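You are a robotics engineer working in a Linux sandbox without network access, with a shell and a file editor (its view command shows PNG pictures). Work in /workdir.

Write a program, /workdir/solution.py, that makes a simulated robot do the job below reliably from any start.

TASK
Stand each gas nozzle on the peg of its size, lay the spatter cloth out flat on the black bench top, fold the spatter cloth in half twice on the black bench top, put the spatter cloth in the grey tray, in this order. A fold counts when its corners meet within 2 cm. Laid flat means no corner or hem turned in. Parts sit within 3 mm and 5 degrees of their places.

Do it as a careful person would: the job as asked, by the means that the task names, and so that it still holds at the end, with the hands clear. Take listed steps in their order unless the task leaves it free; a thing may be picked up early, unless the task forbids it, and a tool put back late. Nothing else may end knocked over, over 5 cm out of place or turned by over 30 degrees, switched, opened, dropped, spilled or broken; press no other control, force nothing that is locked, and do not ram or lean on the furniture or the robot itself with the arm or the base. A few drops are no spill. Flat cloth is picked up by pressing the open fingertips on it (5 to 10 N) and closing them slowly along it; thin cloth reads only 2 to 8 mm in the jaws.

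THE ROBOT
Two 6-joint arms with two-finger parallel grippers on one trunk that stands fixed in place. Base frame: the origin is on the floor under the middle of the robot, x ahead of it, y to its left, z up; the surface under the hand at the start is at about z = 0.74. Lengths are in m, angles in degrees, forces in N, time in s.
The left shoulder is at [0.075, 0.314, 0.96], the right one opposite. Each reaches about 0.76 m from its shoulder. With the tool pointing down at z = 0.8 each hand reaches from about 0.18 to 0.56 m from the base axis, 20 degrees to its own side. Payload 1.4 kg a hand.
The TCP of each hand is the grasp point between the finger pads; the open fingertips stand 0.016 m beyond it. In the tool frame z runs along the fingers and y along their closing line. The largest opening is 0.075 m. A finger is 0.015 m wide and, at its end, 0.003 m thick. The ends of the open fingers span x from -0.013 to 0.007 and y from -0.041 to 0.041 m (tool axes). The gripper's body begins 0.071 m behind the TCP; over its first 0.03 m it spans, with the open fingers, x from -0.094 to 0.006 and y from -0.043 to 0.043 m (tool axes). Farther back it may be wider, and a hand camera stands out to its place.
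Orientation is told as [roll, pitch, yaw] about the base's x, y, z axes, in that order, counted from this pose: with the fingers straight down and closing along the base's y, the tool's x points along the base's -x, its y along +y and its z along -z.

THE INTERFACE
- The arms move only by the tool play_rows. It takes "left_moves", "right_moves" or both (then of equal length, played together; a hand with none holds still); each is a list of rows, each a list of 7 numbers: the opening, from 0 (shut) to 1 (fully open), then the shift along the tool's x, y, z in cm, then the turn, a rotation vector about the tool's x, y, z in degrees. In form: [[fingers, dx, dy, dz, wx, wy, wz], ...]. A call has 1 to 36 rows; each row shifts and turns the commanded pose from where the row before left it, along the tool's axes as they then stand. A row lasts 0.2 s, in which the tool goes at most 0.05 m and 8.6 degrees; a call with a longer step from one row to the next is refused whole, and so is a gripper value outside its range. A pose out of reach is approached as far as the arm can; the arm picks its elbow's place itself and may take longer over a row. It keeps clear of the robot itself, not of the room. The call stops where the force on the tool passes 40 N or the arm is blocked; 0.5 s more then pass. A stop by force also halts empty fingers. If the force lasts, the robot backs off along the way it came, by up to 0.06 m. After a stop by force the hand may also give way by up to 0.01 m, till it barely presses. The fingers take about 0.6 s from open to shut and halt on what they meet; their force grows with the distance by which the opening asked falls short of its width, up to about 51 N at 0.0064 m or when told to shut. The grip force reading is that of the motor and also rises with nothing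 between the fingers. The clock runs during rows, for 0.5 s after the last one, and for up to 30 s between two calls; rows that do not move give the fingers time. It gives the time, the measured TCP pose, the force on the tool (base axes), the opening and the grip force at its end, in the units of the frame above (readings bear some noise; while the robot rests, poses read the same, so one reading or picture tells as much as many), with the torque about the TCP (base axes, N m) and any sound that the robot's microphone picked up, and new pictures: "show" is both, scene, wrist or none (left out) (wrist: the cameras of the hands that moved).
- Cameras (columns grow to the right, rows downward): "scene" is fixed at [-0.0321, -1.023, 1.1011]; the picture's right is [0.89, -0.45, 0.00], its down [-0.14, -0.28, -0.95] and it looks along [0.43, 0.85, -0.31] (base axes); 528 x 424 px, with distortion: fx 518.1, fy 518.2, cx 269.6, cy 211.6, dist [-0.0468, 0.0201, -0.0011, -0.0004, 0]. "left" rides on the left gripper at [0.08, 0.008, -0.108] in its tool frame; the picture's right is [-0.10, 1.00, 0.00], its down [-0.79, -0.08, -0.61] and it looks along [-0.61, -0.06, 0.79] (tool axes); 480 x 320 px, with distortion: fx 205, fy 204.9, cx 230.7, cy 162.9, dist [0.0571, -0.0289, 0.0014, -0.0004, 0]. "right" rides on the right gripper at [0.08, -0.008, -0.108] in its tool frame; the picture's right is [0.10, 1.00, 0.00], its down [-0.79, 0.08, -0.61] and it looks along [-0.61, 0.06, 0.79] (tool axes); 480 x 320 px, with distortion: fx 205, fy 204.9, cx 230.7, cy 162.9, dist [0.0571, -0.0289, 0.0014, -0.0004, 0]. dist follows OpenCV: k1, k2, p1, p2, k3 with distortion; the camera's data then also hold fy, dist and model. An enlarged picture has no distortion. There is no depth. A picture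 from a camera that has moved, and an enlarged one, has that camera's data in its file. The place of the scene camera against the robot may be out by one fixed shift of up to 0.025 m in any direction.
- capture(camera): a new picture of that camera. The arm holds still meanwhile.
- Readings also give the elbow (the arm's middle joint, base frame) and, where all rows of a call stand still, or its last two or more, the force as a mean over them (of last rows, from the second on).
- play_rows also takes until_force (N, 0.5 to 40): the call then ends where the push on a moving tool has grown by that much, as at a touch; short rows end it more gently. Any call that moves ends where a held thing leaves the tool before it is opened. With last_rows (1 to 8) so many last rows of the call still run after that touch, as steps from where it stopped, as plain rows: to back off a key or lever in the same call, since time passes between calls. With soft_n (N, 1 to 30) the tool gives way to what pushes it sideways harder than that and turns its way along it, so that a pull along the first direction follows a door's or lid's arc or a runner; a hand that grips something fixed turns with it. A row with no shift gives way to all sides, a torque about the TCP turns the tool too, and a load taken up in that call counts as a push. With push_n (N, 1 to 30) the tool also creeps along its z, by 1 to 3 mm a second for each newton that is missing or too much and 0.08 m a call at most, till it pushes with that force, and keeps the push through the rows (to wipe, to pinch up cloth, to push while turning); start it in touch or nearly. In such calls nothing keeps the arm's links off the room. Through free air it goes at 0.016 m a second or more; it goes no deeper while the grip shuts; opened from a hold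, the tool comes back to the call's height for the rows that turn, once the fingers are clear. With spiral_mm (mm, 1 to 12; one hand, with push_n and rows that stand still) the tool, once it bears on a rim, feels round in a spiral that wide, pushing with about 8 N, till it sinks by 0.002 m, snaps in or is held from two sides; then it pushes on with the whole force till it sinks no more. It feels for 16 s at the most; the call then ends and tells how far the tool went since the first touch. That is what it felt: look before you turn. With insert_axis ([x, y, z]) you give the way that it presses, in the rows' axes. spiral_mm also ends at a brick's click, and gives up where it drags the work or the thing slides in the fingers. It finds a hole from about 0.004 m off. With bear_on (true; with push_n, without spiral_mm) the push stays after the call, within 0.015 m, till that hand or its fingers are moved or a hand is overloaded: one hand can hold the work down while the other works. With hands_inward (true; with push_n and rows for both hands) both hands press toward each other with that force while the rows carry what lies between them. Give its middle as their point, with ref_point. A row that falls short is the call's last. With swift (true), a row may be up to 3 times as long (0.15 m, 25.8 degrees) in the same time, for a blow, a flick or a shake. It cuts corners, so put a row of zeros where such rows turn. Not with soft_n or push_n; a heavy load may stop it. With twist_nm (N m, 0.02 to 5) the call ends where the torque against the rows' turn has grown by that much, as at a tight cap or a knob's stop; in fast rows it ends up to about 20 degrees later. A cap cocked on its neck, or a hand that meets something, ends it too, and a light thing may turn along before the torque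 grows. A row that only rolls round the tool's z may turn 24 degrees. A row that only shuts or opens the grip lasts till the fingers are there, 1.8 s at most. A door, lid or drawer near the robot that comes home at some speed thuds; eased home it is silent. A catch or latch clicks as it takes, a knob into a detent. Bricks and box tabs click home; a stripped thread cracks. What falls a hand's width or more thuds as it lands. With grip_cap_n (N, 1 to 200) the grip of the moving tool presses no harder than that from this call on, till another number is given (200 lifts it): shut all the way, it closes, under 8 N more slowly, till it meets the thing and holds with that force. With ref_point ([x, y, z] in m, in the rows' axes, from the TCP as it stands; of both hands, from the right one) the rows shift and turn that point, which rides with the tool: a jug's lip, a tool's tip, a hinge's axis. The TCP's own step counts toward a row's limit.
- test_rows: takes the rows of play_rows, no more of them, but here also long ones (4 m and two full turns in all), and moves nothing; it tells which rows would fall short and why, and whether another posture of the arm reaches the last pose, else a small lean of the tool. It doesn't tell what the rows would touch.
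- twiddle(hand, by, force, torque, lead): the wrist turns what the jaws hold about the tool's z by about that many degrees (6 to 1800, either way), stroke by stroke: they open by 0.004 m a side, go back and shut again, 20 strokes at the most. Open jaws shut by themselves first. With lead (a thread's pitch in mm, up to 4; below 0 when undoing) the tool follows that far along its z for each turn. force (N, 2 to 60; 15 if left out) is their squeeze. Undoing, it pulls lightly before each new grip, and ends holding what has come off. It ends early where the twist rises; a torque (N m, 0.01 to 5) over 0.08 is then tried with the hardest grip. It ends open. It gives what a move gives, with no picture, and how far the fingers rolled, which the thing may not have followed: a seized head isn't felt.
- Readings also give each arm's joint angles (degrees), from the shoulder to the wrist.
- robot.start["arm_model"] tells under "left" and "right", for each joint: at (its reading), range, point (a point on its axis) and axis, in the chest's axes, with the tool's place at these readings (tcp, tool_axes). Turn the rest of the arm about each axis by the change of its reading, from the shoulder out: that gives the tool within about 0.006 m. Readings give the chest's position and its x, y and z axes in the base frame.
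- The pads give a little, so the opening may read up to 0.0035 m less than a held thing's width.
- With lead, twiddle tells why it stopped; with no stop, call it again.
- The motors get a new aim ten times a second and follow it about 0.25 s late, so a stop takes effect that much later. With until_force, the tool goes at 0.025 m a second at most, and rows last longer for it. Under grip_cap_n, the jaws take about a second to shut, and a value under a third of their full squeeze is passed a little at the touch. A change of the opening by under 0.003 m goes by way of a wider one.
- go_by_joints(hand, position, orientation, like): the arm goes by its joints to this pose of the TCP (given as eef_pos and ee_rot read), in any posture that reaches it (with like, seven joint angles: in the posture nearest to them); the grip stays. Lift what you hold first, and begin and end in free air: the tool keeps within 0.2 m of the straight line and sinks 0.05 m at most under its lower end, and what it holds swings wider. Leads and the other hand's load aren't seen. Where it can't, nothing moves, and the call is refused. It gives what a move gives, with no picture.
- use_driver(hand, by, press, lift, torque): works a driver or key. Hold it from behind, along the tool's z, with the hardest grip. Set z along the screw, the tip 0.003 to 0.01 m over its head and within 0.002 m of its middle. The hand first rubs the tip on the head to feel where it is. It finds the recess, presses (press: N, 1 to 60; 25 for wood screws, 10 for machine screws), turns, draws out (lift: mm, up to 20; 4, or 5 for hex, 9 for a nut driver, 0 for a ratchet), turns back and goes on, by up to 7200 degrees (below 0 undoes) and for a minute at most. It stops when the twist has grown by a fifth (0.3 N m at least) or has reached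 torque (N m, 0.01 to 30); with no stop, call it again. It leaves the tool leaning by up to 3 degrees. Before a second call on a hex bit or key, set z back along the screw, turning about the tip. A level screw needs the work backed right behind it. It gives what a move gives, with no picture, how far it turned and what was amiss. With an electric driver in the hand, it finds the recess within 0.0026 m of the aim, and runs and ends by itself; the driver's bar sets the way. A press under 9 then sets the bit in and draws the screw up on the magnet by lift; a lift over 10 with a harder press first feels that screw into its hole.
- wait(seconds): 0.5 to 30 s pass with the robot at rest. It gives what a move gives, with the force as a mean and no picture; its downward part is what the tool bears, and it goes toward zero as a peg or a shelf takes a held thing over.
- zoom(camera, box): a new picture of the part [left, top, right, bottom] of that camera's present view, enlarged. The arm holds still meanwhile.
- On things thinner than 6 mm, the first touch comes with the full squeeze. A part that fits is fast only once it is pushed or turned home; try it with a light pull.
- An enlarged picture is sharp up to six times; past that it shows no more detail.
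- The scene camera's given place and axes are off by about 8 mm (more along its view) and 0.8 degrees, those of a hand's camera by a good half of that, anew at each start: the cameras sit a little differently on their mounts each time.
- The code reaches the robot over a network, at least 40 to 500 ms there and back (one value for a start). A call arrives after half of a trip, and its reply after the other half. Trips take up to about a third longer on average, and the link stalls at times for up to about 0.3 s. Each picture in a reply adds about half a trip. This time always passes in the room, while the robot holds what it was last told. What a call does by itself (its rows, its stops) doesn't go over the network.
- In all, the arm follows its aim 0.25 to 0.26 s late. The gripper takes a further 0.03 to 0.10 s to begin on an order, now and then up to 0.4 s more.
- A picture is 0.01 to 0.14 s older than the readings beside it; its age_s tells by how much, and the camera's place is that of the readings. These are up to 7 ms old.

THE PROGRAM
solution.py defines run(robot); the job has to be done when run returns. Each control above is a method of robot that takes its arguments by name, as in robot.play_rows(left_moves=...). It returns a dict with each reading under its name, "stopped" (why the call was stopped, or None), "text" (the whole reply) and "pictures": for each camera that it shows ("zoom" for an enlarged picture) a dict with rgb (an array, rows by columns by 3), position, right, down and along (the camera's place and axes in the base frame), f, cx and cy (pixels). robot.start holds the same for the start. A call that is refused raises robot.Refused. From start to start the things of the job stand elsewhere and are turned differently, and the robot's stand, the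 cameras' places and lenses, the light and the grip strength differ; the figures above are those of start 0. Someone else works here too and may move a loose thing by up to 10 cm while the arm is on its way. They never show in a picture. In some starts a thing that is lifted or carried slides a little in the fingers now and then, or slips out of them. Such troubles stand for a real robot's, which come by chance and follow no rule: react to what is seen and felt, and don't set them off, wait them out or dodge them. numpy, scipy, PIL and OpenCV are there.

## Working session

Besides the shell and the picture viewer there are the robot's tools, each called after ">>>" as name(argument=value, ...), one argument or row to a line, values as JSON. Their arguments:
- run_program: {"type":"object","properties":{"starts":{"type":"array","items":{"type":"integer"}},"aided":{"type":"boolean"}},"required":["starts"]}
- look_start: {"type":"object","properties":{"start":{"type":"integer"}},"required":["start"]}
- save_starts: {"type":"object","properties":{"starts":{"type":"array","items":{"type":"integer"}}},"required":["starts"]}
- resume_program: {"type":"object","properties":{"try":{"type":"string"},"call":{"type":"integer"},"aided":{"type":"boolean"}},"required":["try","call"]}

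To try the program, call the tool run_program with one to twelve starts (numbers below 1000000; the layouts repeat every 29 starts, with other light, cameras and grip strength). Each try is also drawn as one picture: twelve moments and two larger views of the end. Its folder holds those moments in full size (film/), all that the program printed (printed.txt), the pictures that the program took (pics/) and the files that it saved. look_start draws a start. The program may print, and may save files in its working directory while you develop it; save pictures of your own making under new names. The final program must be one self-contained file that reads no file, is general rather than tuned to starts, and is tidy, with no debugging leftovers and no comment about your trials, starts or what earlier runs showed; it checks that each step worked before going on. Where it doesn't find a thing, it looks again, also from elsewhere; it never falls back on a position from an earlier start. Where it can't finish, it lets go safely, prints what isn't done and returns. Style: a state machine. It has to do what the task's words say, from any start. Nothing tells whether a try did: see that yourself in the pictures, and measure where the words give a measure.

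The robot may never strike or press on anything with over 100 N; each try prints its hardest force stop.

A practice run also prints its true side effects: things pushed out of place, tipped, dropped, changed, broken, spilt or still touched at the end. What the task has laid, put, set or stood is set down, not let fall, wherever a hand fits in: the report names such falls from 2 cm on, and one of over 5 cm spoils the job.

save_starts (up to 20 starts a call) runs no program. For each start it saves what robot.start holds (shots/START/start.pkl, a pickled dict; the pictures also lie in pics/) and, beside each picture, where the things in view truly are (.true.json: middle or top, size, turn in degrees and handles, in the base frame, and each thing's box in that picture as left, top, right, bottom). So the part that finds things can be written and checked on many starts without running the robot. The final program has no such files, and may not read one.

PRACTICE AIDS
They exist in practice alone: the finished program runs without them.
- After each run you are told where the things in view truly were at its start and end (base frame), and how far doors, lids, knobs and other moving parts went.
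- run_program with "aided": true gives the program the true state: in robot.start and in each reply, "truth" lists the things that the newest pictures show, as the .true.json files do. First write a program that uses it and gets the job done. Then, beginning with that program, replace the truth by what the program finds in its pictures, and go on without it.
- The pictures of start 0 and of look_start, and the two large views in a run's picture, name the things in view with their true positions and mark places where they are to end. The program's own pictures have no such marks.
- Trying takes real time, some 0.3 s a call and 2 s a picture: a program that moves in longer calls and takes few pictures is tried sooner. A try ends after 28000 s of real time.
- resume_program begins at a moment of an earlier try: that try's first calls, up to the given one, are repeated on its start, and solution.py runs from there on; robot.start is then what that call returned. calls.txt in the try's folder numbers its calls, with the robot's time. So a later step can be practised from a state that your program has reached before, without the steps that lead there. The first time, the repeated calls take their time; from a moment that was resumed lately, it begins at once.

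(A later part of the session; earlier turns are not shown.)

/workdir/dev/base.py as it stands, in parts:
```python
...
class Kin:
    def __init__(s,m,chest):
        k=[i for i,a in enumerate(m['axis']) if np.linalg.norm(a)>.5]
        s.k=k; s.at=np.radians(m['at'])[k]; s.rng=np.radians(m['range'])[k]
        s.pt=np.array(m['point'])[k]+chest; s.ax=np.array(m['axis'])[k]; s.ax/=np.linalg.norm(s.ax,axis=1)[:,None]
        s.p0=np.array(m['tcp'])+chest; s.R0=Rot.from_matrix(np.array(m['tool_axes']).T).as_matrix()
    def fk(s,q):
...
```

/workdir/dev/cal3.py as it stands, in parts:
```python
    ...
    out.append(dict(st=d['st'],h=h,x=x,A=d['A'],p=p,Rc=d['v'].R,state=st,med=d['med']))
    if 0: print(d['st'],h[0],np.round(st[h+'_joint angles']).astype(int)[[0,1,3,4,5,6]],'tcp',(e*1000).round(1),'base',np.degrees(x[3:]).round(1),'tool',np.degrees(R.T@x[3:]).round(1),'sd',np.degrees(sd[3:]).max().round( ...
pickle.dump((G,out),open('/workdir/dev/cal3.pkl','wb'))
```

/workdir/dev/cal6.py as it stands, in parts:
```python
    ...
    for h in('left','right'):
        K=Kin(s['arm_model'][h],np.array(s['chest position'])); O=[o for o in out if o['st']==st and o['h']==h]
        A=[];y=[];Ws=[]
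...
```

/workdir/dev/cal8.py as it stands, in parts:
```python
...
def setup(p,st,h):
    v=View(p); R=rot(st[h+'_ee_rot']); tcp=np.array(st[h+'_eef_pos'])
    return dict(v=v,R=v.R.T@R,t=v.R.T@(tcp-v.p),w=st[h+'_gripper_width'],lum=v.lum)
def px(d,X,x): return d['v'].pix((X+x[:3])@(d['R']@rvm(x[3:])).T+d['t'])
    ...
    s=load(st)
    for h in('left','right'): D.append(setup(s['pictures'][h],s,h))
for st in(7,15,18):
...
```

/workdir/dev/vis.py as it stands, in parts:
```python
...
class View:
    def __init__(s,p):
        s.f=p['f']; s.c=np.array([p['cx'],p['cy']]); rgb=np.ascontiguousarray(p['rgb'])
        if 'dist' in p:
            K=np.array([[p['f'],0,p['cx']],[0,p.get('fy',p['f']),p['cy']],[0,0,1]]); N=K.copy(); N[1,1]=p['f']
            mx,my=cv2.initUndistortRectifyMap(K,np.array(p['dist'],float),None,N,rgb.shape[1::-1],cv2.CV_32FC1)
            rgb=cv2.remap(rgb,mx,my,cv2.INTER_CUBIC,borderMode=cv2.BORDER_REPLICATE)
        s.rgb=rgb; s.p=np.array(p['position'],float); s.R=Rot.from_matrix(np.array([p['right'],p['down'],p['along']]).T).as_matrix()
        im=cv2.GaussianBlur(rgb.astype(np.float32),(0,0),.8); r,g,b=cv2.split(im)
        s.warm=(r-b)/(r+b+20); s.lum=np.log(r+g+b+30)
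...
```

View /workdir/view/a.png

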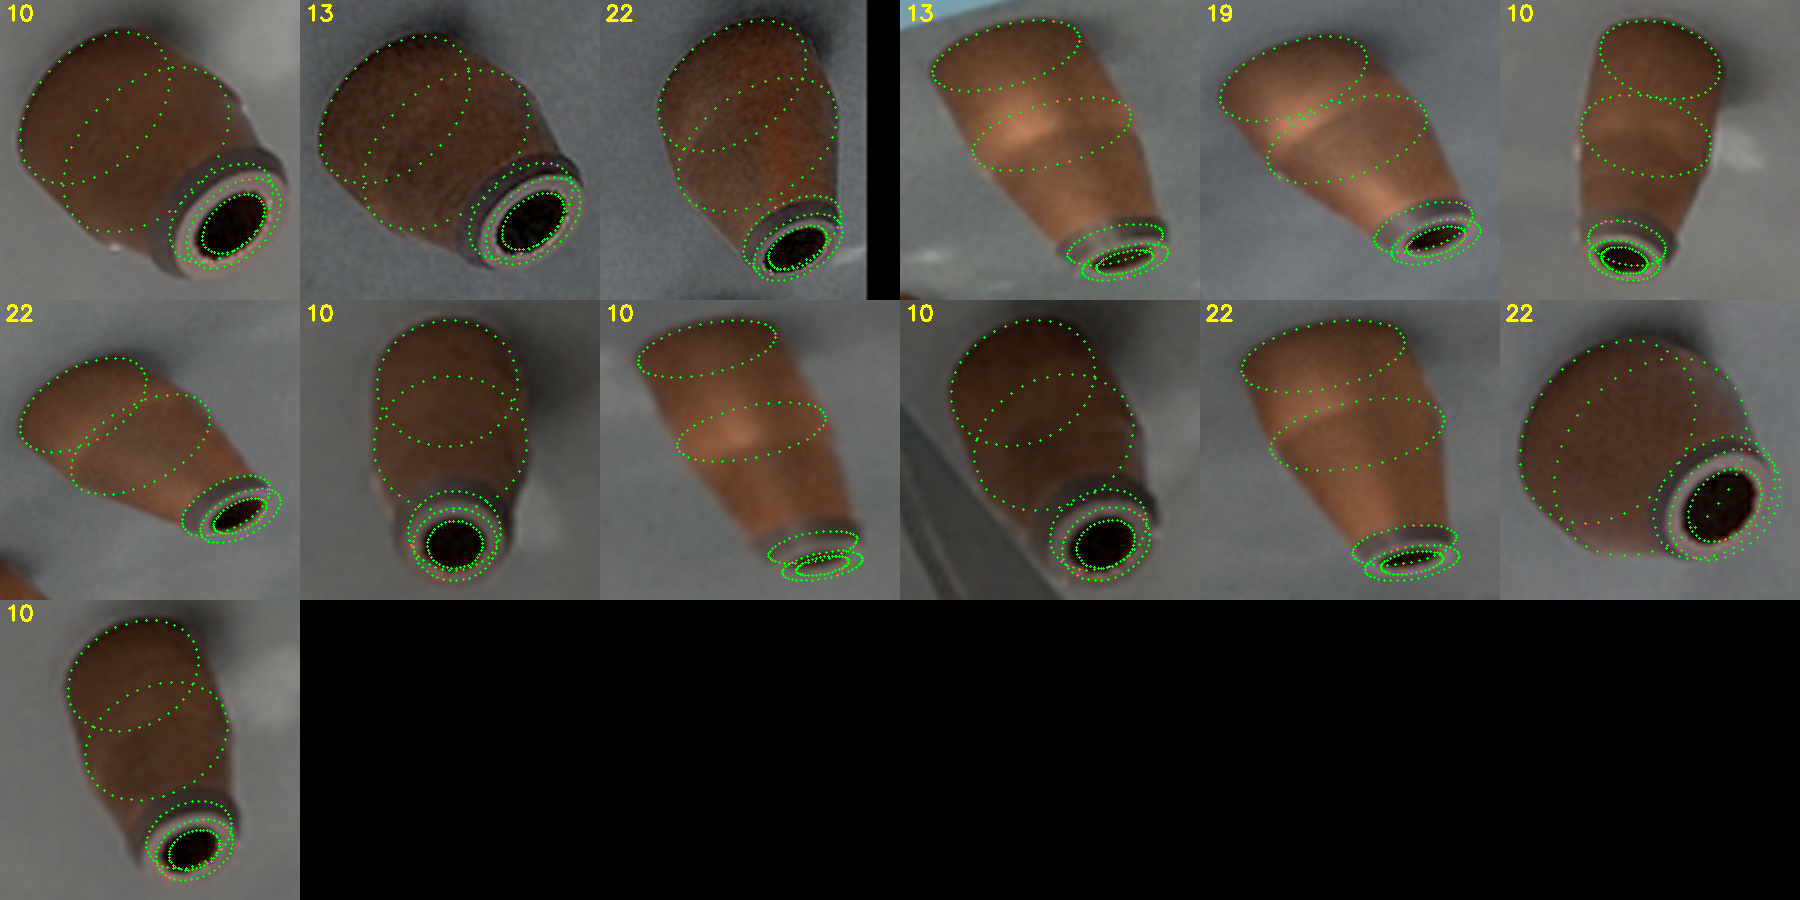

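```bash
cd /workdir; ls . dev runs
```

```text
.:
dev
pics
runs
shots
solution.py
start0
view

dev:
base.py
cal1.py
cal2.py
cal21.pkl
cal3.pkl
cal3.py
cal4.py
cal5.py
cal6.py
cal7.py
cal8.py
cal9.py
e1.py
e2.py
e3.py
fit0.py
last.sh
m.py
mont.py
summ.py
vis.py

runs:
002_start1
004_start21
005_start21
006_start21
007_start21
008_start15
008_start18
008_start7
```

```bash
mkdir -p /workdir/src; cd /workdir/src; cat > 10_head.py <<'E'
"""Stand the gas nozzles on their pegs, lay the spatter cloth flat, fold it twice
and put it in the grey tray.

Everything is found with the hand cameras. The bolted peg strip serves as the
target that tells how far each hand really lies from its readings. The job is a
state machine (class Job); each state checks its result and names the next one.
"""
import copy

import cv2
import numpy as np
from scipy.ndimage import map_coordinates
from scipy.spatial.transform import Rotation

BENCH = 0.74
UP = np.array([0.0, 0.0, 1.0])
FULL_OPENING = 0.075
TIP = 0.016  # how far the fingertips stand beyond the TCP

PLATE = np.array([0.351, 0.0727, 0.011])  # length, width, thickness of the peg strip
PEG_HEIGHT = 0.015
SIZES = (10, 13, 16, 19, 22, 25)
PEG_X = {size: (i - 2.5) * 0.053 - 0.0028 for i, size in enumerate(SIZES)}

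CLOTH = (0.42, 0.32)
TRAY = np.array([0.29, 0.27, 0.035])


class Trouble(Exception):
    """A step did not work; the state machine decides what to try next."""


# ---------------------------------------------------------------- geometry

def turn(vector):
    return cv2.Rodrigues(np.asarray(vector, float))[0]


def turn_vector(matrix):
    return Rotation.from_matrix(matrix).as_rotvec()


def from_angles(roll, pitch, yaw):
    matrix = Rotation.from_euler('xyz', [roll, pitch, yaw], degrees=True).as_matrix()
    return matrix @ np.diag([-1.0, 1.0, -1.0])


def pointing(yaw, tilt=0.0):
    """Tool axes with a level closing line and the fingers tilted forward."""
    return from_angles(0.0, -tilt, yaw)


def length(vector):
    return float(np.linalg.norm(vector))


def unit(vector):
    return np.asarray(vector, float) / (length(vector) + 1e-12)


def at(point, z):
    return np.array([point[0], point[1], z], float)


def heading(vector):
    return float(np.degrees(np.arctan2(vector[1], vector[0])))


def direction(degrees):
    return np.array([np.cos(np.radians(degrees)), np.sin(np.radians(degrees))])


def across(vector):
    return np.array([-vector[1], vector[0]])


def wrapped(degrees, period=360.0):
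    return (degrees + period / 2) % period - period / 2


def ring(radius, z, x=0.0, count=32):
    angles = np.linspace(0, 2 * np.pi, count, endpoint=False)
    return np.c_[x + radius * np.cos(angles), radius * np.sin(angles), np.full(count, z)]


def lever(offset):
    """Maps a small shift and turn about a point to one about a point at this offset."""
    matrix = np.eye(6)
    matrix[:3, 3:] = np.cross(np.eye(3), offset).T
    return matrix
E
cat > 20_vision.py <<'E'


# ---------------------------------------------------------------- pictures

class View:
    """An undistorted picture with the place (p) and axes (R) of its camera."""

    def __init__(self, picture):
        self.f = float(picture['f'])
        self.centre = np.array([picture['cx'], picture['cy']], float)
        self.p = np.array(picture['position'], float)
        axes = np.array([picture['right'], picture['down'], picture['along']]).T
        self.R = Rotation.from_matrix(axes).as_matrix()
        self.rgb = np.ascontiguousarray(picture['rgb'])
        self.size = np.array(self.rgb.shape[1::-1])
        if 'dist' in picture:
            ideal = np.array([[self.f, 0, self.centre[0]], [0, self.f, self.centre[1]], [0, 0, 1]])
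            real = ideal.copy()
            real[1, 1] = picture.get('fy', self.f)
            maps = cv2.initUndistortRectifyMap(real, np.array(picture['dist'], float), None, ideal,
                                               tuple(self.size), cv2.CV_32FC1)
            self.rgb = cv2.remap(self.rgb, *maps, cv2.INTER_CUBIC, borderMode=cv2.BORDER_REPLICATE)
        red, green, blue = cv2.split(cv2.GaussianBlur(self.rgb.astype(np.float32), (0, 0), 0.8))
        warmth = (red - blue) / (red + blue + 20)
        self.light = np.log(red + green + blue + 30)
        grey = (np.abs(warmth) < 0.2) & (self.light < 6.1)
        self.warmth = warmth - (np.median(warmth[grey]) if grey.sum() > 2000 else 0.0)
        self.redness = (red - green) / (red + green + 20)
        self.hidden = np.zeros(self.light.shape, np.uint8)

    def moved(self, change):
        view = copy.copy(self)
        view.p, view.R = self.p + change[:3], turn(change[3:]) @ self.R
        return view

    def local(self, points):
        return (np.atleast_2d(points) - self.p) @ self.R

    def flatten(self, local):
        return self.f * local[:, :2] / np.maximum(local[:, 2:], 1e-3) + self.centre

    def pixels(self, points):
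        return self.flatten(self.local(points))

    def on_plane(self, pixels, z):
        pixels = np.atleast_2d(pixels)
        rays = np.c_[(pixels - self.centre) / self.f, np.ones(len(pixels))] @ self.R.T
        return self.p + rays * (z - self.p[2]) / np.minimum(rays[:, 2:], -1e-3)

    def shows(self, points, margin=2):
        pixels = self.pixels(points)
        inside = ((pixels >= margin) & (pixels < self.size - 1 - margin)).all(1)
        cells = pixels[inside].round().astype(int)
        inside[inside] = self.hidden[cells[:, 1], cells[:, 0]] == 0
        return inside

    def from_above(self, image, grid, z):
        """The image on a level plane, and where on that plane it is really seen."""
        points = grid.points(z)
        pixels = self.pixels(points).astype(np.float32).reshape(*grid.shape, 2)
        return (cv2.remap(image, pixels, None, cv2.INTER_LINEAR),
                self.shows(points).reshape(grid.shape))


class Grid:
    """A map of the bench: rows run along x, columns along y."""

    def __init__(self, low, high, step):
        self.low, self.step = np.array(low[:2], float), step
        self.shape = tuple(np.ceil((np.array(high[:2]) - self.low) / step).astype(int))

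    def points(self, z):
        cells = np.indices(self.shape).reshape(2, -1).T
        return np.c_[self.place(cells), np.full(len(cells), z)]

    def place(self, cells):
        return self.low + np.asarray(cells) * self.step

    def cell(self, places):
        return (np.asarray(places)[..., :2] - self.low) / self.step


def outline(view, vertices, R, t, gap):
    """Points along the outline of a convex body, with their outward normals in the picture."""
    local = vertices @ R.T + t
    ahead = local[:, 2] > 0.03
    if ahead.sum() < 3:
        return np.zeros((0, 3)), np.zeros((0, 2))
    vertices, local = vertices[ahead], local[ahead]
    pixels = view.flatten(local)
    first = cv2.convexHull(pixels.astype(np.float32), returnPoints=False).ravel()
    second = np.roll(first, -1)
    sides = pixels[second] - pixels[first]
    lengths = np.linalg.norm(sides, axis=1) + 1e-9
    ends = np.r_[0, np.cumsum(lengths)]
    along = np.arange(0, ends[-1], gap)
    side = np.searchsorted(ends, along, 'right') - 1
    share = (along - ends[side]) / lengths[side]
    near, far = local[first[side], 2], local[second[side], 2]
    share = (share * near / (share * near + (1 - share) * far))[:, None]
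    points = vertices[first[side]] * (1 - share) + vertices[second[side]] * share
    return points, sides[side][:, ::-1] * [1, -1] / lengths[side, None]


def seek_edges(image, pixels, normals, reach, least):
    """The steepest fall of the image along each normal, and whether it is a real edge."""
    steps = np.arange(-reach - 1, reach + 1.01, 0.5)
    line = pixels[:, None] + steps[None, :, None] * normals[:, None]
    values = map_coordinates(image, [line[..., 1], line[..., 0]], order=1, mode='nearest')
    fall = -2 * np.gradient(values, axis=1)
    best = np.argmax(fall[:, 2:-2] * (1 - 0.3 * (steps[2:-2] / reach) ** 2), axis=1) + 2
    before, peak, after = (fall[np.arange(len(best)), best + k] for k in (-1, 0, 1))
    fine = np.clip((before - after) / (2 * (before - 2 * peak + after) - 1e-9), -1, 1)
    return pixels + (steps[best] + fine / 2)[:, None] * normals, peak > least


def robust_steps(misfit, x, sigma, scale):
    """Gauss-Newton steps with a prior at zero; also gives the information in the data."""
    for _ in range(2):
        errors = misfit(x)
        slopes = np.array([(misfit(x + 1e-5 * e) - errors) / 1e-5 for e in np.eye(len(x))])
        weighted = slopes / (scale ** 2 + errors ** 2) / 8
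        information = weighted @ slopes.T
        x = x - np.linalg.solve(information + np.diag(sigma ** -2.0),
                                weighted @ errors + x / sigma ** 2)
    return x, information


class Fit:
    """Pulls a model onto the edges of a picture.

    parts: (vertices, image, least edge, gap in pixels, top of the usable outline) each;
    placing(x) gives the model's turn and shift in the camera's axes.
    """

    def __init__(self, view, parts, placing, sigma, reaches, x=None):
        sigma = np.array(sigma, float)
        self.x = np.zeros(len(sigma)) if x is None else x
        self.information = np.zeros((len(sigma),) * 2)
        self.hits, self.share, self.part_hits, self.spread = 0, 0.0, np.zeros(len(parts)), np.inf
        for reach in reaches:
            R, t = placing(self.x)
            found = [self.edges(view, part, R, t, reach) for part in parts]
            points, normals, edges, real = (np.concatenate(column) for column in zip(*found))
            if real.sum() < 6:
                return

            def misfit(x, use=real):
                R, t = placing(x)
                return ((view.flatten(points[use] @ R.T + t) - edges[use]) * normals[use]).sum(1)

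            self.x, self.information = robust_steps(misfit, self.x, sigma, max(0.5, reach / 5))
        errors = np.abs(misfit(self.x, slice(None)))
        close = real & (errors < 0.7 + view.f / 1200)
        self.hits, self.share = int(close.sum()), float(close.mean())
        self.spread = float(np.where(real, np.minimum(errors, reach), reach).mean())
        borders = np.cumsum([len(part[0]) for part in found])[:-1]
        self.part_hits = np.array([part.sum() for part in np.split(close, borders)])

    @staticmethod
    def edges(view, part, R, t, reach):
        vertices, image, least, gap, top = part
        points, normals = outline(view, vertices, R, t, gap)
        local = points @ R.T + t
        keep = view.shows(local @ view.R.T + view.p) & (points[:, 2] <= top)
        if not keep.any():
            return np.zeros((0, 3)), np.zeros((0, 2)), np.zeros((0, 2)), np.zeros(0, bool)
        edges, real = seek_edges(image, view.flatten(local[keep]), normals[keep], reach, least)
        return points[keep], normals[keep], edges, real


# ---------------------------------------------------------------- the fingers in the picture

def finger_outline(opening):
    """Points on the outline of both fingertips and the way it runs there (tool axes)."""
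    corners = np.array([[0.0065, 0.0063, -0.008], [0.0065, 0.0023, 0.014], [0.0065, 0, 0.014],
                        [-0.005, 0, 0.014], [-0.0248, 0, -0.011]]) + [0, opening / 2, 0]
    points, ways = [], []
    for side in (-1, 1):
        chain = corners * [1, side, 1]
        for start, end, count in zip(chain, chain[1:], (10, 3, 5, 8)):
            points += [start + (k + 0.5) / count * (end - start) for k in range(count)]
            ways += [(end - start) * side] * count
    return np.array(points), np.array(ways)


def finger_shift(view, light, R, t, opening):
    """How far the fingers lie from where the camera's nominal mount would put them."""
    points, ways = finger_outline(opening)

    def pixels(points):
        return view.flatten(points @ R.T + t)

    runs = pixels(points + 0.01 * ways) - pixels(points)
    normals = runs[:, ::-1] * [-1, 1] / np.linalg.norm(runs, axis=1)[:, None]
    down, right = np.gradient(light)
    trials = np.mgrid[-14:15, -14:15, -14:15:2].reshape(3, -1).T / 1000
    cells = pixels((points + trials[:, None]).reshape(-1, 3)).round().astype(int)
    columns, rows = cells.reshape(len(trials), -1, 2).transpose(2, 0, 1)
    rise = right[rows, columns] * normals[:, 0] + down[rows, columns] * normals[:, 1]
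    shift = trials[np.clip(rise, -0.05, 0.12).sum(1).argmax()]
    for _ in range(3):
        edges, real = seek_edges(-light, pixels(points + shift), normals, 2, 0.02)

        def misfit(x):
            return ((pixels(points + x) - edges) * normals).sum(1)[real]

        shift, _ = robust_steps(misfit, shift, np.full(3, 0.005), 0.2)
    return shift, (np.abs(misfit(shift)) < 0.6).sum() / len(points)


def gripper_bodies(opening):
    """Convex pieces that cover the fingers and the gripper's body (tool axes)."""
    lower = np.array([[0.007, 0, 0.016], [0.007, 0.003, 0.016], [-0.007, 0, 0.016],
                      [0.007, 0.008, -0.012], [-0.028, 0, -0.012], [-0.028, 0.004, -0.012]])
    upper = np.array([[0.008, 0, -0.06], [0.008, 0.029, -0.06], [-0.075, 0, -0.06],
                      [-0.075, 0.012, -0.06], [0.006, 0.022, -0.08], [-0.09, 0, -0.075]])
    pieces = [lower, np.vstack([lower[3:], [[0.007, 0, -0.012]], upper])]
    body = np.array([[x, y, z] for x in (-0.094, 0.008) for y in (-0.05, 0.05)
                     for z in (-0.068, -0.1)])
    return [(piece + [0, opening / 2, 0]) * [1, side, 1]
            for piece in pieces for side in (-1, 1)] + [body]


# ---------------------------------------------------------------- the peg strip

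PLATE_BODY = np.array([[x, y, z] for x in np.linspace(-PLATE[0] / 2, PLATE[0] / 2, 36)
                       for y in (-PLATE[1] / 2, PLATE[1] / 2) for z in (0, PLATE[2])])
PEG_HEADS = [np.vstack([ring(size / 2000 - 0.00035, PLATE[2] + PEG_HEIGHT - 0.0019, x),
                        ring(size / 2000 - 0.00125, PLATE[2] + PEG_HEIGHT, x)])
             for size, x in PEG_X.items()]


class Strip:
    """Where the peg strip lies; its own x runs from the smallest peg to the largest."""

    def __init__(self, x, y, yaw):
        self.pose = np.array([x, y, yaw])
        self.p, self.R = np.array([x, y, BENCH]), turn(UP * yaw)

    def point(self, x, y=0.0, z=0.0):
        return self.p + self.R @ [x, y, z]

    def seat(self, size):
        return self.point(PEG_X[size], 0.0, PLATE[2])

    def covers(self, point, margin=0.0):
        return bool((np.abs((point - self.p) @ self.R)[:2] < PLATE[:2] / 2 + margin).all())

    def fit(self, view, sigma, reaches, x=None):
        """Fits the correction of the camera's pose that puts the strip on its picture."""
        view = copy.copy(view)
        brown = cv2.dilate((view.warmth > 0.22).astype(np.uint8), np.ones((7, 7)))
        view.hidden = view.hidden | brown
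        parts = [(PLATE_BODY, -view.warmth, 0.012, 8, 1.0)]
        parts += [(head, view.warmth, 0.012, 3, 1.0) for head in PEG_HEADS]

        def placing(x):
            back = (turn(x[3:]) @ view.R).T
            return back @ self.R, back @ (self.p - view.p - x[:3])

        return Fit(view, parts, placing, np.repeat(sigma, 3), reaches, x)

    def search(self, view, sigma):
        """Like fit, for a camera whose pose may be degrees out."""
        starts = [np.r_[0, 0, 0, x, y, 0] * sigma[1] for x in (-1, 0, 1) for y in (-1, 0, 1)]
        fits = [self.fit(view, sigma, (14, 9, 6, 4, 2), x) for x in starts]
        return max(fits, key=lambda fit: fit.hits)


def spot_strip(view):
    """A rough place of the strip: the best match of a blue bar in the view from above."""
    grid = Grid(view.p[:2] - 0.55, view.p[:2] + 0.55, 0.005)
    warmth, seen = view.from_above(view.warmth, grid, BENCH + PLATE[2])
    redness, _ = view.from_above(view.redness, grid, BENCH + PLATE[2])
    light, _ = view.from_above(view.light, grid, BENCH + PLATE[2])
    blue = (seen & (warmth < -0.06) & (redness < -0.04) & (light > 5.0)).astype(np.float32)
    plain = (seen & (np.abs(warmth) < 0.06)).astype(np.float32)
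    offsets = np.stack(np.mgrid[-42:43, -42:43], -1) * grid.step
    best = (0.0, None)
    for yaw in range(-90, 90, 6):
        x, y = np.abs(offsets @ direction(yaw)), np.abs(offsets @ across(direction(yaw)))
        bar = (x < PLATE[0] / 2) & (y < PLATE[1] / 2)
        rim = (x < PLATE[0] / 2 + 0.02) & (y < PLATE[1] / 2 + 0.02) & ~bar
        kernel = (bar / bar.sum() - rim / rim.sum()).astype(np.float32)
        match = cv2.filter2D(blue - 0.3 * plain, -1, kernel, borderType=cv2.BORDER_CONSTANT)
        if match.max() > best[0]:
            place = grid.place(np.unravel_index(match.argmax(), grid.shape))
            best = (match.max(), Strip(*place, np.radians(yaw)))
    return best[1] if best[0] > 0.3 else None


# ---------------------------------------------------------------- nozzles

def nozzle_radius(size):
    return size / 2000 + 0.0033


def nozzle_height(size):
    return 0.024 + 0.0009 * size


def nozzle_rings(size):
    """Foot, shoulder, neck and mouth of a nozzle, and the bore in its mouth."""
    radius, height = nozzle_radius(size), nozzle_height(size)
    neck = 0.48 * radius + 0.0015
    body = np.vstack([ring(radius - 0.0004, 0.0), ring(radius, 0.39 * height),
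                      ring(neck, height - 0.003), ring(neck - 0.0009, height)])
    return body, ring(0.342 * radius, height)


class Nozzle:
    """A nozzle as fitted to a picture: the middle of its foot (p) and its axis."""

    def __init__(self, view, size, p, axis, sigma, reaches):
        body, bore = nozzle_rings(size)
        parts = [(body, view.warmth, 0.02, 2.5, nozzle_height(size) - 0.0035)]
        if unit(view.p - p) @ axis > 0.25:
            parts.append((bore, -view.light, 0.06, 2.5, 1.0))
        axes = Rotation.align_vectors([axis], [UP])[0].as_matrix()
        middle = UP * nozzle_height(size) / 2
        centre = p + axes @ middle

        def placing(x):
            R = turn(x[3:]) @ axes
            return view.R.T @ R, view.R.T @ (centre + x[:3] - R @ middle - view.p)

        fit = Fit(view, parts, placing, sigma, reaches)
        self.size, self.axis = size, turn(fit.x[3:]) @ axis
        self.centre = centre + fit.x[:3]
        self.p = self.centre - self.axis * middle[2]
        self.share, self.hits, self.spread = fit.share, fit.hits, fit.spread
        self.detail = view.f / length(self.centre - view.p)

    @property
    def upright(self):
        return self.axis[2] > 0.9


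def brown_spots(view):
    """Places on the bench where something of a nozzle's colour and bulk is seen."""
    brown = (view.warmth > 0.15) & (view.redness > 0.08) & (view.hidden == 0)
    brown = cv2.morphologyEx(brown.astype(np.uint8), cv2.MORPH_OPEN, np.ones((3, 3)))
    count, labels, boxes, middles = cv2.connectedComponentsWithStats(brown)
    spots = []
    for k in range(1, count):
        place = view.on_plane(middles[k], BENCH + 0.015)[0]
        distance = length(place - view.p)
        area = boxes[k, 4] * (view.local(place)[0, 2] / view.f) ** 2
        dark = np.median(view.light[labels == k]) < 5.8
        if distance < 0.55 and 0.00006 < area < 0.0035 and dark:
            spots.append(place)
    return spots


def standing_nozzle(view, place, z=BENCH, sizes=SIZES):
    """The best fit of an upright nozzle near this place."""
    reach = np.clip(0.007 * view.f / length(place - view.p), 4, 30)
    sigma = [0.01, 0.01, 0.001, 0.005, 0.005, 0.005]
    reaches = (reach, reach * 0.6, max(2.5, reach * 0.3), 2.5)
    fits = [Nozzle(view, size, at(place, z), UP, sigma, reaches) for size in sizes]
    return min(fits, key=lambda nozzle: nozzle.spread if nozzle.hits > 8 else np.inf)
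E
cat > 30_arm.py <<'E'


# ---------------------------------------------------------------- arms

class Chain:
    """The kinematics of one arm."""

    def __init__(self, model, chest):
        self.moving = [k for k, axis in enumerate(model['axis']) if length(axis) > 0.5]
        self.rest = np.radians(model['at'])[self.moving]
        self.low, self.high = np.radians(model['range'])[self.moving].T
        self.points = np.array(model['point'])[self.moving] + chest
        self.axes = np.array([unit(model['axis'][k]) for k in self.moving])
        self.tcp = np.array(model['tcp']) + chest
        self.tool = Rotation.from_matrix(np.array(model['tool_axes']).T).as_matrix()
        self.shoulder = self.points[0]

    def forward(self, joints):
        R, t, axes, points = np.eye(3), np.zeros(3), [], []
        for axis, point, angle in zip(self.axes, self.points, joints - self.rest):
            axes.append(R @ axis)
            points.append(R @ point + t)
            step = turn(axis * angle)
            R, t = R @ step, t + R @ (point - step @ point)
        p = R @ self.tcp + t
        return p, R @ self.tool, np.vstack([np.cross(axes, p - np.array(points)).T, np.array(axes).T])

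    def solve(self, p, R):
        """Joint angles for this pose and whether they reach it."""
        azimuth = heading(p - self.shoulder)
        swing = np.radians([azimuth, azimuth - heading(np.cross(R[:, 1], UP))])
        joints = np.radians([0.0, 30.0, 90.0, 50.0, 90.0, 0.0])
        joints[0] = swing[0] * self.axes[0, 2]
        joints[5] = swing[1] * self.axes[0, 2]
        previous = np.inf
        for count in range(25):
            now, axes, jacobian = self.forward(joints)
            error = np.r_[p - now, 0.2 * cv2.Rodrigues(R @ axes.T)[0].ravel()]
            if length(error) < 5e-4 or (count > 5 and length(error) > 0.97 * previous):
                break
            previous = length(error)
            jacobian[3:] *= 0.2
            step = np.linalg.solve(jacobian.T @ jacobian + 2e-5 * np.eye(6), jacobian.T @ error)
            joints = np.clip(joints + step * min(1.0, 0.5 / np.abs(step).max()), self.low, self.high)
        return joints, length(error) < 5e-4

    def reaches(self, p, R):
        """Whether the pose lies in reach with some room to every limit."""
        joints, solved = self.solve(p, R)
        room = np.minimum(joints - self.low, self.high - joints).min()
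        return solved and room > np.radians(4) and joints[2] > np.radians(32)


class Arm:
    """One arm with its camera. Poses are the true ones, as far as they are known."""

    SIGMA = np.r_[[0.02] * 6, [0.004] * 3, [0.025] * 3, [0.001] * 3, [0.012] * 3]

    def __init__(self, link, name):
        start = link.robot.start
        self.link, self.name = link, name
        self.side = 1 if name == 'left' else -1
        self.chain = Chain(link.model[name], np.array(start['chest position']))
        self.grip = min(1.0, self.width / FULL_OPENING)
        self.offsets = np.zeros(len(self.SIGMA))  # of the joints, in base axes, in tool axes
        self.shift = np.zeros(3)  # of the fingers against the camera
        p, R = self.reading()
        self.lens = View(link.picture(name))
        self.mount_p, self.mount_R = R.T @ (self.lens.p - p), R.T @ self.lens.R

    def value(self, key):
        return self.link.reading[f'{self.name}_{key}']

    @property
    def width(self):
        return self.value('gripper_width')

    def reading(self):
        return np.array(self.value('eef_pos')), from_angles(*self.value('ee_rot'))

    def joints(self):
        return np.radians(self.value('joint angles'))[self.chain.moving]

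    def error_basis(self, joints):
        _, R, jacobian = self.chain.forward(joints)
        return np.hstack([jacobian, np.eye(6), np.kron(np.eye(2), R)])

    def pose(self):
        p, R = self.reading()
        error = self.error_basis(self.joints()) @ self.offsets
        return p + error[:3], turn(error[3:]) @ R

    def as_read(self, p, R):
        error = self.error_basis(self.chain.solve(p, R)[0]) @ self.offsets
        return p - error[:3], turn(-error[3:]) @ R

    def rows(self, path, step=0.04, count=None):
        """Rows through the poses (p, R, grip) of a path; count fixes the rows of each leg."""
        rows, (p, R) = [], self.reading()
        for goal_p, goal_R, grip in path:
            goal_p, goal_R = self.as_read(np.asarray(goal_p, float), goal_R)
            swing = turn_vector(R.T @ goal_R)
            number = count or int(max(1, np.ceil(length(goal_p - p) / step),
                                      np.ceil(np.degrees(length(swing)) / 7.5)))
            for k in range(number):
                shift = (R @ turn(swing * k / number)).T @ (goal_p - p) * 100 / number
                rows.append([grip, *shift, *np.degrees(swing / number)])
            p, R = goal_p, goal_R
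        return rows

    def play(self, rows, **options):
        return self.link.play({self: rows}, **options)

    def move(self, p, R=None, grip=None, step=0.04, within=0.012, tries=3):
        """Goes straight to a pose, and on until it is there; tells whether it got there."""
        R = self.pose()[1] if R is None else R
        grip = self.grip if grip is None else grip
        for _ in range(tries):
            self.play(self.rows([(p, R, grip)], step))
            now_p, now_R = self.pose()
            if length(now_p - p) < within and length(turn_vector(now_R.T @ R)) < 0.02 + 3 * within:
                return True
        return False

    def travel(self, p, R, grip=None, height=0.87):
        """Goes to a pose in free air, by way of a safe height."""
        grip = self.grip if grip is None else grip
        now_p, now_R = self.pose()
        path = []
        if now_p[2] < height - 0.015:
            path.append((at(now_p, height), now_R, self.grip))
        start_yaw, end_yaw = (heading(np.cross(axes[:, 1], UP)) for axes in (now_R, R))
        if abs(start_yaw - end_yaw) > 120:
            middle = at((now_p + p) / 2, max(height, (now_p[2] + p[2]) / 2))
            path.append((middle, pointing((start_yaw + end_yaw) / 2, 10), grip))
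        if p[2] < height - 0.015:
            path.append((at(p, height), R, grip))
        self.play(self.rows(path + [(p, R, grip)], 0.045))
        return length(self.pose()[0] - p) < 0.012 or self.move(p, R, grip, tries=2)

    def set_grip(self, opening, **options):
        return self.play([[opening / FULL_OPENING, 0, 0, 0, 0, 0, 0]], **options)

    def park(self):
        place = self.chain.shoulder + [0.17, 0.15 * self.side, 0]
        self.travel(at(place, 0.96), pointing(25 * self.side), 1.0, height=0.9)

    def leaning(self, p, R, lean):
        """The axes R leant away from the shoulder, which lengthens the reach."""
        outward = unit(at(p - self.chain.shoulder, 0))
        return turn(np.cross(outward, UP) * np.radians(lean)) @ R

    def viewpoint(self, target, distance, yaw, lowest=0.86):
        """A pose in reach from which the camera sees the target above the fingers."""
        sight = self.mount_p + self.mount_R @ unit([0.0, -0.42, 1.0]) * distance
        options = [(lean, off) for lean in (0, 8, 16, 24, 32, 40, 48, -10)
                   for off in (0, 15, -15, 30, -30, 50, -50)]
        for lean, off in sorted(options, key=lambda o: abs(o[0]) + 0.6 * abs(o[1])):
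            R = self.leaning(target, pointing(yaw + off), lean)
            p = target - R @ sight
            p = at(p, max(p[2], lowest))
            if self.chain.reaches(p, R):
                return p, R
        return None

    def look_at(self, target, distance, yaw):
        pose = self.viewpoint(target, distance, yaw)
        if pose is None:
            return None
        self.travel(*pose, grip=1.0)
        return self.look()

    def look(self, around=None, margin=0.0):
        """A picture, enlarged to the given points if there are any."""
        box = None
        if around is not None:
            lens = copy.copy(self.lens)
            p, R = self.pose()
            lens.p, lens.R = p + R @ (self.mount_p - self.shift), R @ self.mount_R
            pixels = np.clip(lens.pixels(around), 0, lens.size)
            pad = 2 * margin * lens.f / max(0.08, lens.local(around)[:, 2].mean())
            size = lens.size * np.clip(((np.ptp(pixels, axis=0) + pad) / lens.size).max(), 0.2, 0.9)
            corner = np.clip((pixels.min(0) + pixels.max(0) - size) / 2, 0, lens.size - size)
            box = [int(value) for value in (*corner, *(corner + size))]
        view = View(self.link.picture(self.name, box))
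        view.read_R = view.R @ self.mount_R.T
        view.read_p = view.p - view.read_R @ self.mount_p
        view.arm, view.basis, view.opening = self, self.error_basis(self.joints()), self.width
        return self.placed(view)

    def placed(self, view):
        """The view with its camera where it is now believed to have been."""
        error = view.basis @ self.offsets
        view.tool_p, view.tool_R = view.read_p + error[:3], turn(error[3:]) @ view.read_R
        view.p = view.tool_p + view.tool_R @ (self.mount_p - self.shift)
        view.R = view.tool_R @ self.mount_R
        view.hidden = np.zeros_like(view.hidden)
        for body in gripper_bodies(view.opening):
            pixels = view.pixels(body @ view.tool_R.T + view.tool_p).round().astype(np.int32)
            cv2.fillConvexPoly(view.hidden, cv2.convexHull(pixels), 1)
        return view

    def find_fingers(self, views):
        """Measures how the camera sits on its mount from views with the fingers open."""
        light = np.mean([view.light for view in views], axis=0)
        shift, share = finger_shift(views[0], light, self.mount_R.T, -self.mount_R.T @ self.mount_p,
                                    views[0].opening)
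        if share > 0.6:
            self.shift = shift
        return share > 0.6


class Link:
    """The calls to the robot and its latest readings."""

    def __init__(self, robot):
        self.robot, self.reading = robot, robot.start
        self.model = robot.start['arm_model']

    def picture(self, camera, box=None):
        if box is None:
            return self.robot.capture(camera=camera)['pictures'][camera]
        return self.robot.zoom(camera=camera, box=box)['pictures']['zoom']

    def play(self, moves, **options):
        """Plays the rows of one or both arms; tells why they were stopped, if they were."""
        for first in range(0, len(next(iter(moves.values()))), 36):
            part = {arm: [[float(value) for value in row] for row in rows[first:first + 36]]
                    for arm, rows in moves.items()}
            self.reading = self.robot.play_rows(
                **{f'{arm.name}_moves': rows for arm, rows in part.items()}, **options)
            for arm, rows in part.items():
                arm.grip = rows[-1][0]
            if self.reading['stopped']:
                return self.reading['stopped']
        return None

    def wait(self, seconds):
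        self.reading = self.robot.wait(seconds=seconds)


class Calibration:
    """Estimates the strip's place and both arms' offsets from all views of the strip."""

    LOOSENESS = np.diag(np.r_[[0.0012] * 3, [0.004] * 3] ** 2)

    def __init__(self, arms, strip):
        self.arms, self.first, self.strip = arms, strip, strip
        self.equations = []

    def add(self, view, fit):
        """Takes in a fit of the strip to a view that its arm has just placed."""
        arm, count = view.arm, len(Arm.SIGMA)
        to_tool = lever(view.tool_p - view.p)
        from_tool = np.linalg.inv(to_tool)
        information = from_tool.T @ fit.information @ from_tool
        information = np.linalg.solve(np.eye(6) + information @ self.LOOSENESS, information)
        sliding = lever(view.tool_p - self.strip.p)[:, [0, 1, 5]]
        row = np.zeros((6, 2 * count + 3))
        row[:, count * self.arms.index(arm):][:, :count] = view.basis
        row[:, -3:] = -sliding
        seen = (to_tool @ fit.x + view.basis @ arm.offsets
                - sliding @ (self.strip.pose - self.first.pose))
        self.equations.append((row, information, seen))
        sigma = np.r_[Arm.SIGMA, Arm.SIGMA, 0.05, 0.05, 0.2]
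        matrix = np.diag(sigma ** -2) + sum(a.T @ w @ a for a, w, _ in self.equations)
        state = np.linalg.solve(matrix, sum(a.T @ w @ b for a, w, b in self.equations))
        for arm, offsets in zip(self.arms, state[:-3].reshape(2, count)):
            arm.offsets = offsets
        self.strip = Strip(*(self.first.pose + state[-3:]))
E
```

```text
(no output)
```

```bash
cd /workdir; ls; ls src dev runs; cat src/10_head.py
```

```text
dev
pics
runs
shots
solution.py
src
start0
view
dev:
base.py
cal1.py
cal2.py
cal21.pkl
cal3.pkl
cal3.py
cal4.py
cal5.py
cal6.py
cal7.py
cal8.py
cal9.py
e1.py
e2.py
e3.py
fit0.py
last.sh
m.py
mont.py
summ.py
vis.py

runs:
002_start1
004_start21
005_start21
006_start21
007_start21
008_start15
008_start18
008_start7

src:
10_head.py
20_vision.py
30_arm.py
"""Stand the gas nozzles on their pegs, lay the spatter cloth flat, fold it twice
and put it in the grey tray.

Everything is found with the hand cameras. The bolted peg strip serves as the
target that tells how far each hand really lies from its readings. The job is a
state machine (class Job); each state checks its result and names the next one.
"""
import copy

import cv2
import numpy as np
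from scipy.ndimage import map_coordinates
from scipy.spatial.transform import Rotation

BENCH = 0.74
UP = np.array([0.0, 0.0, 1.0])
FULL_OPENING = 0.075
TIP = 0.016  # how far the fingertips stand beyond the TCP

PLATE = np.array([0.351, 0.0727, 0.011])  # length, width, thickness of the peg strip
PEG_HEIGHT = 0.015
SIZES = (10, 13, 16, 19, 22, 25)
PEG_X = {size: (i - 2.5) * 0.053 - 0.0028 for i, size in enumerate(SIZES)}

CLOTH = (0.42, 0.32)
TRAY = np.array([0.29, 0.27, 0.035])


class Trouble(Exception):
    """A step did not work; the state machine decides what to try next."""


# ---------------------------------------------------------------- geometry

def turn(vector):
    return cv2.Rodrigues(np.asarray(vector, float))[0]


def turn_vector(matrix):
    return Rotation.from_matrix(matrix).as_rotvec()


def from_angles(roll, pitch, yaw):
    matrix = Rotation.from_euler('xyz', [roll, pitch, yaw], degrees=True).as_matrix()
    return matrix @ np.diag([-1.0, 1.0, -1.0])


def pointing(yaw, tilt=0.0):
    """Tool axes with a level closing line and the fingers tilted forward."""
    return from_angles(0.0, -tilt, yaw)


def length(vector):
    return float(np.linalg.norm(vector))


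def unit(vector):
    return np.asarray(vector, float) / (length(vector) + 1e-12)


def at(point, z):
    return np.array([point[0], point[1], z], float)


def heading(vector):
    return float(np.degrees(np.arctan2(vector[1], vector[0])))


def direction(degrees):
    return np.array([np.cos(np.radians(degrees)), np.sin(np.radians(degrees))])


def across(vector):
    return np.array([-vector[1], vector[0]])


def wrapped(degrees, period=360.0):
    return (degrees + period / 2) % period - period / 2


def ring(radius, z, x=0.0, count=32):
    angles = np.linspace(0, 2 * np.pi, count, endpoint=False)
    return np.c_[x + radius * np.cos(angles), radius * np.sin(angles), np.full(count, z)]


def lever(offset):
    """Maps a small shift and turn about a point to one about a point at this offset."""
    matrix = np.eye(6)
    matrix[:3, 3:] = np.cross(np.eye(3), offset).T
    return matrix
```

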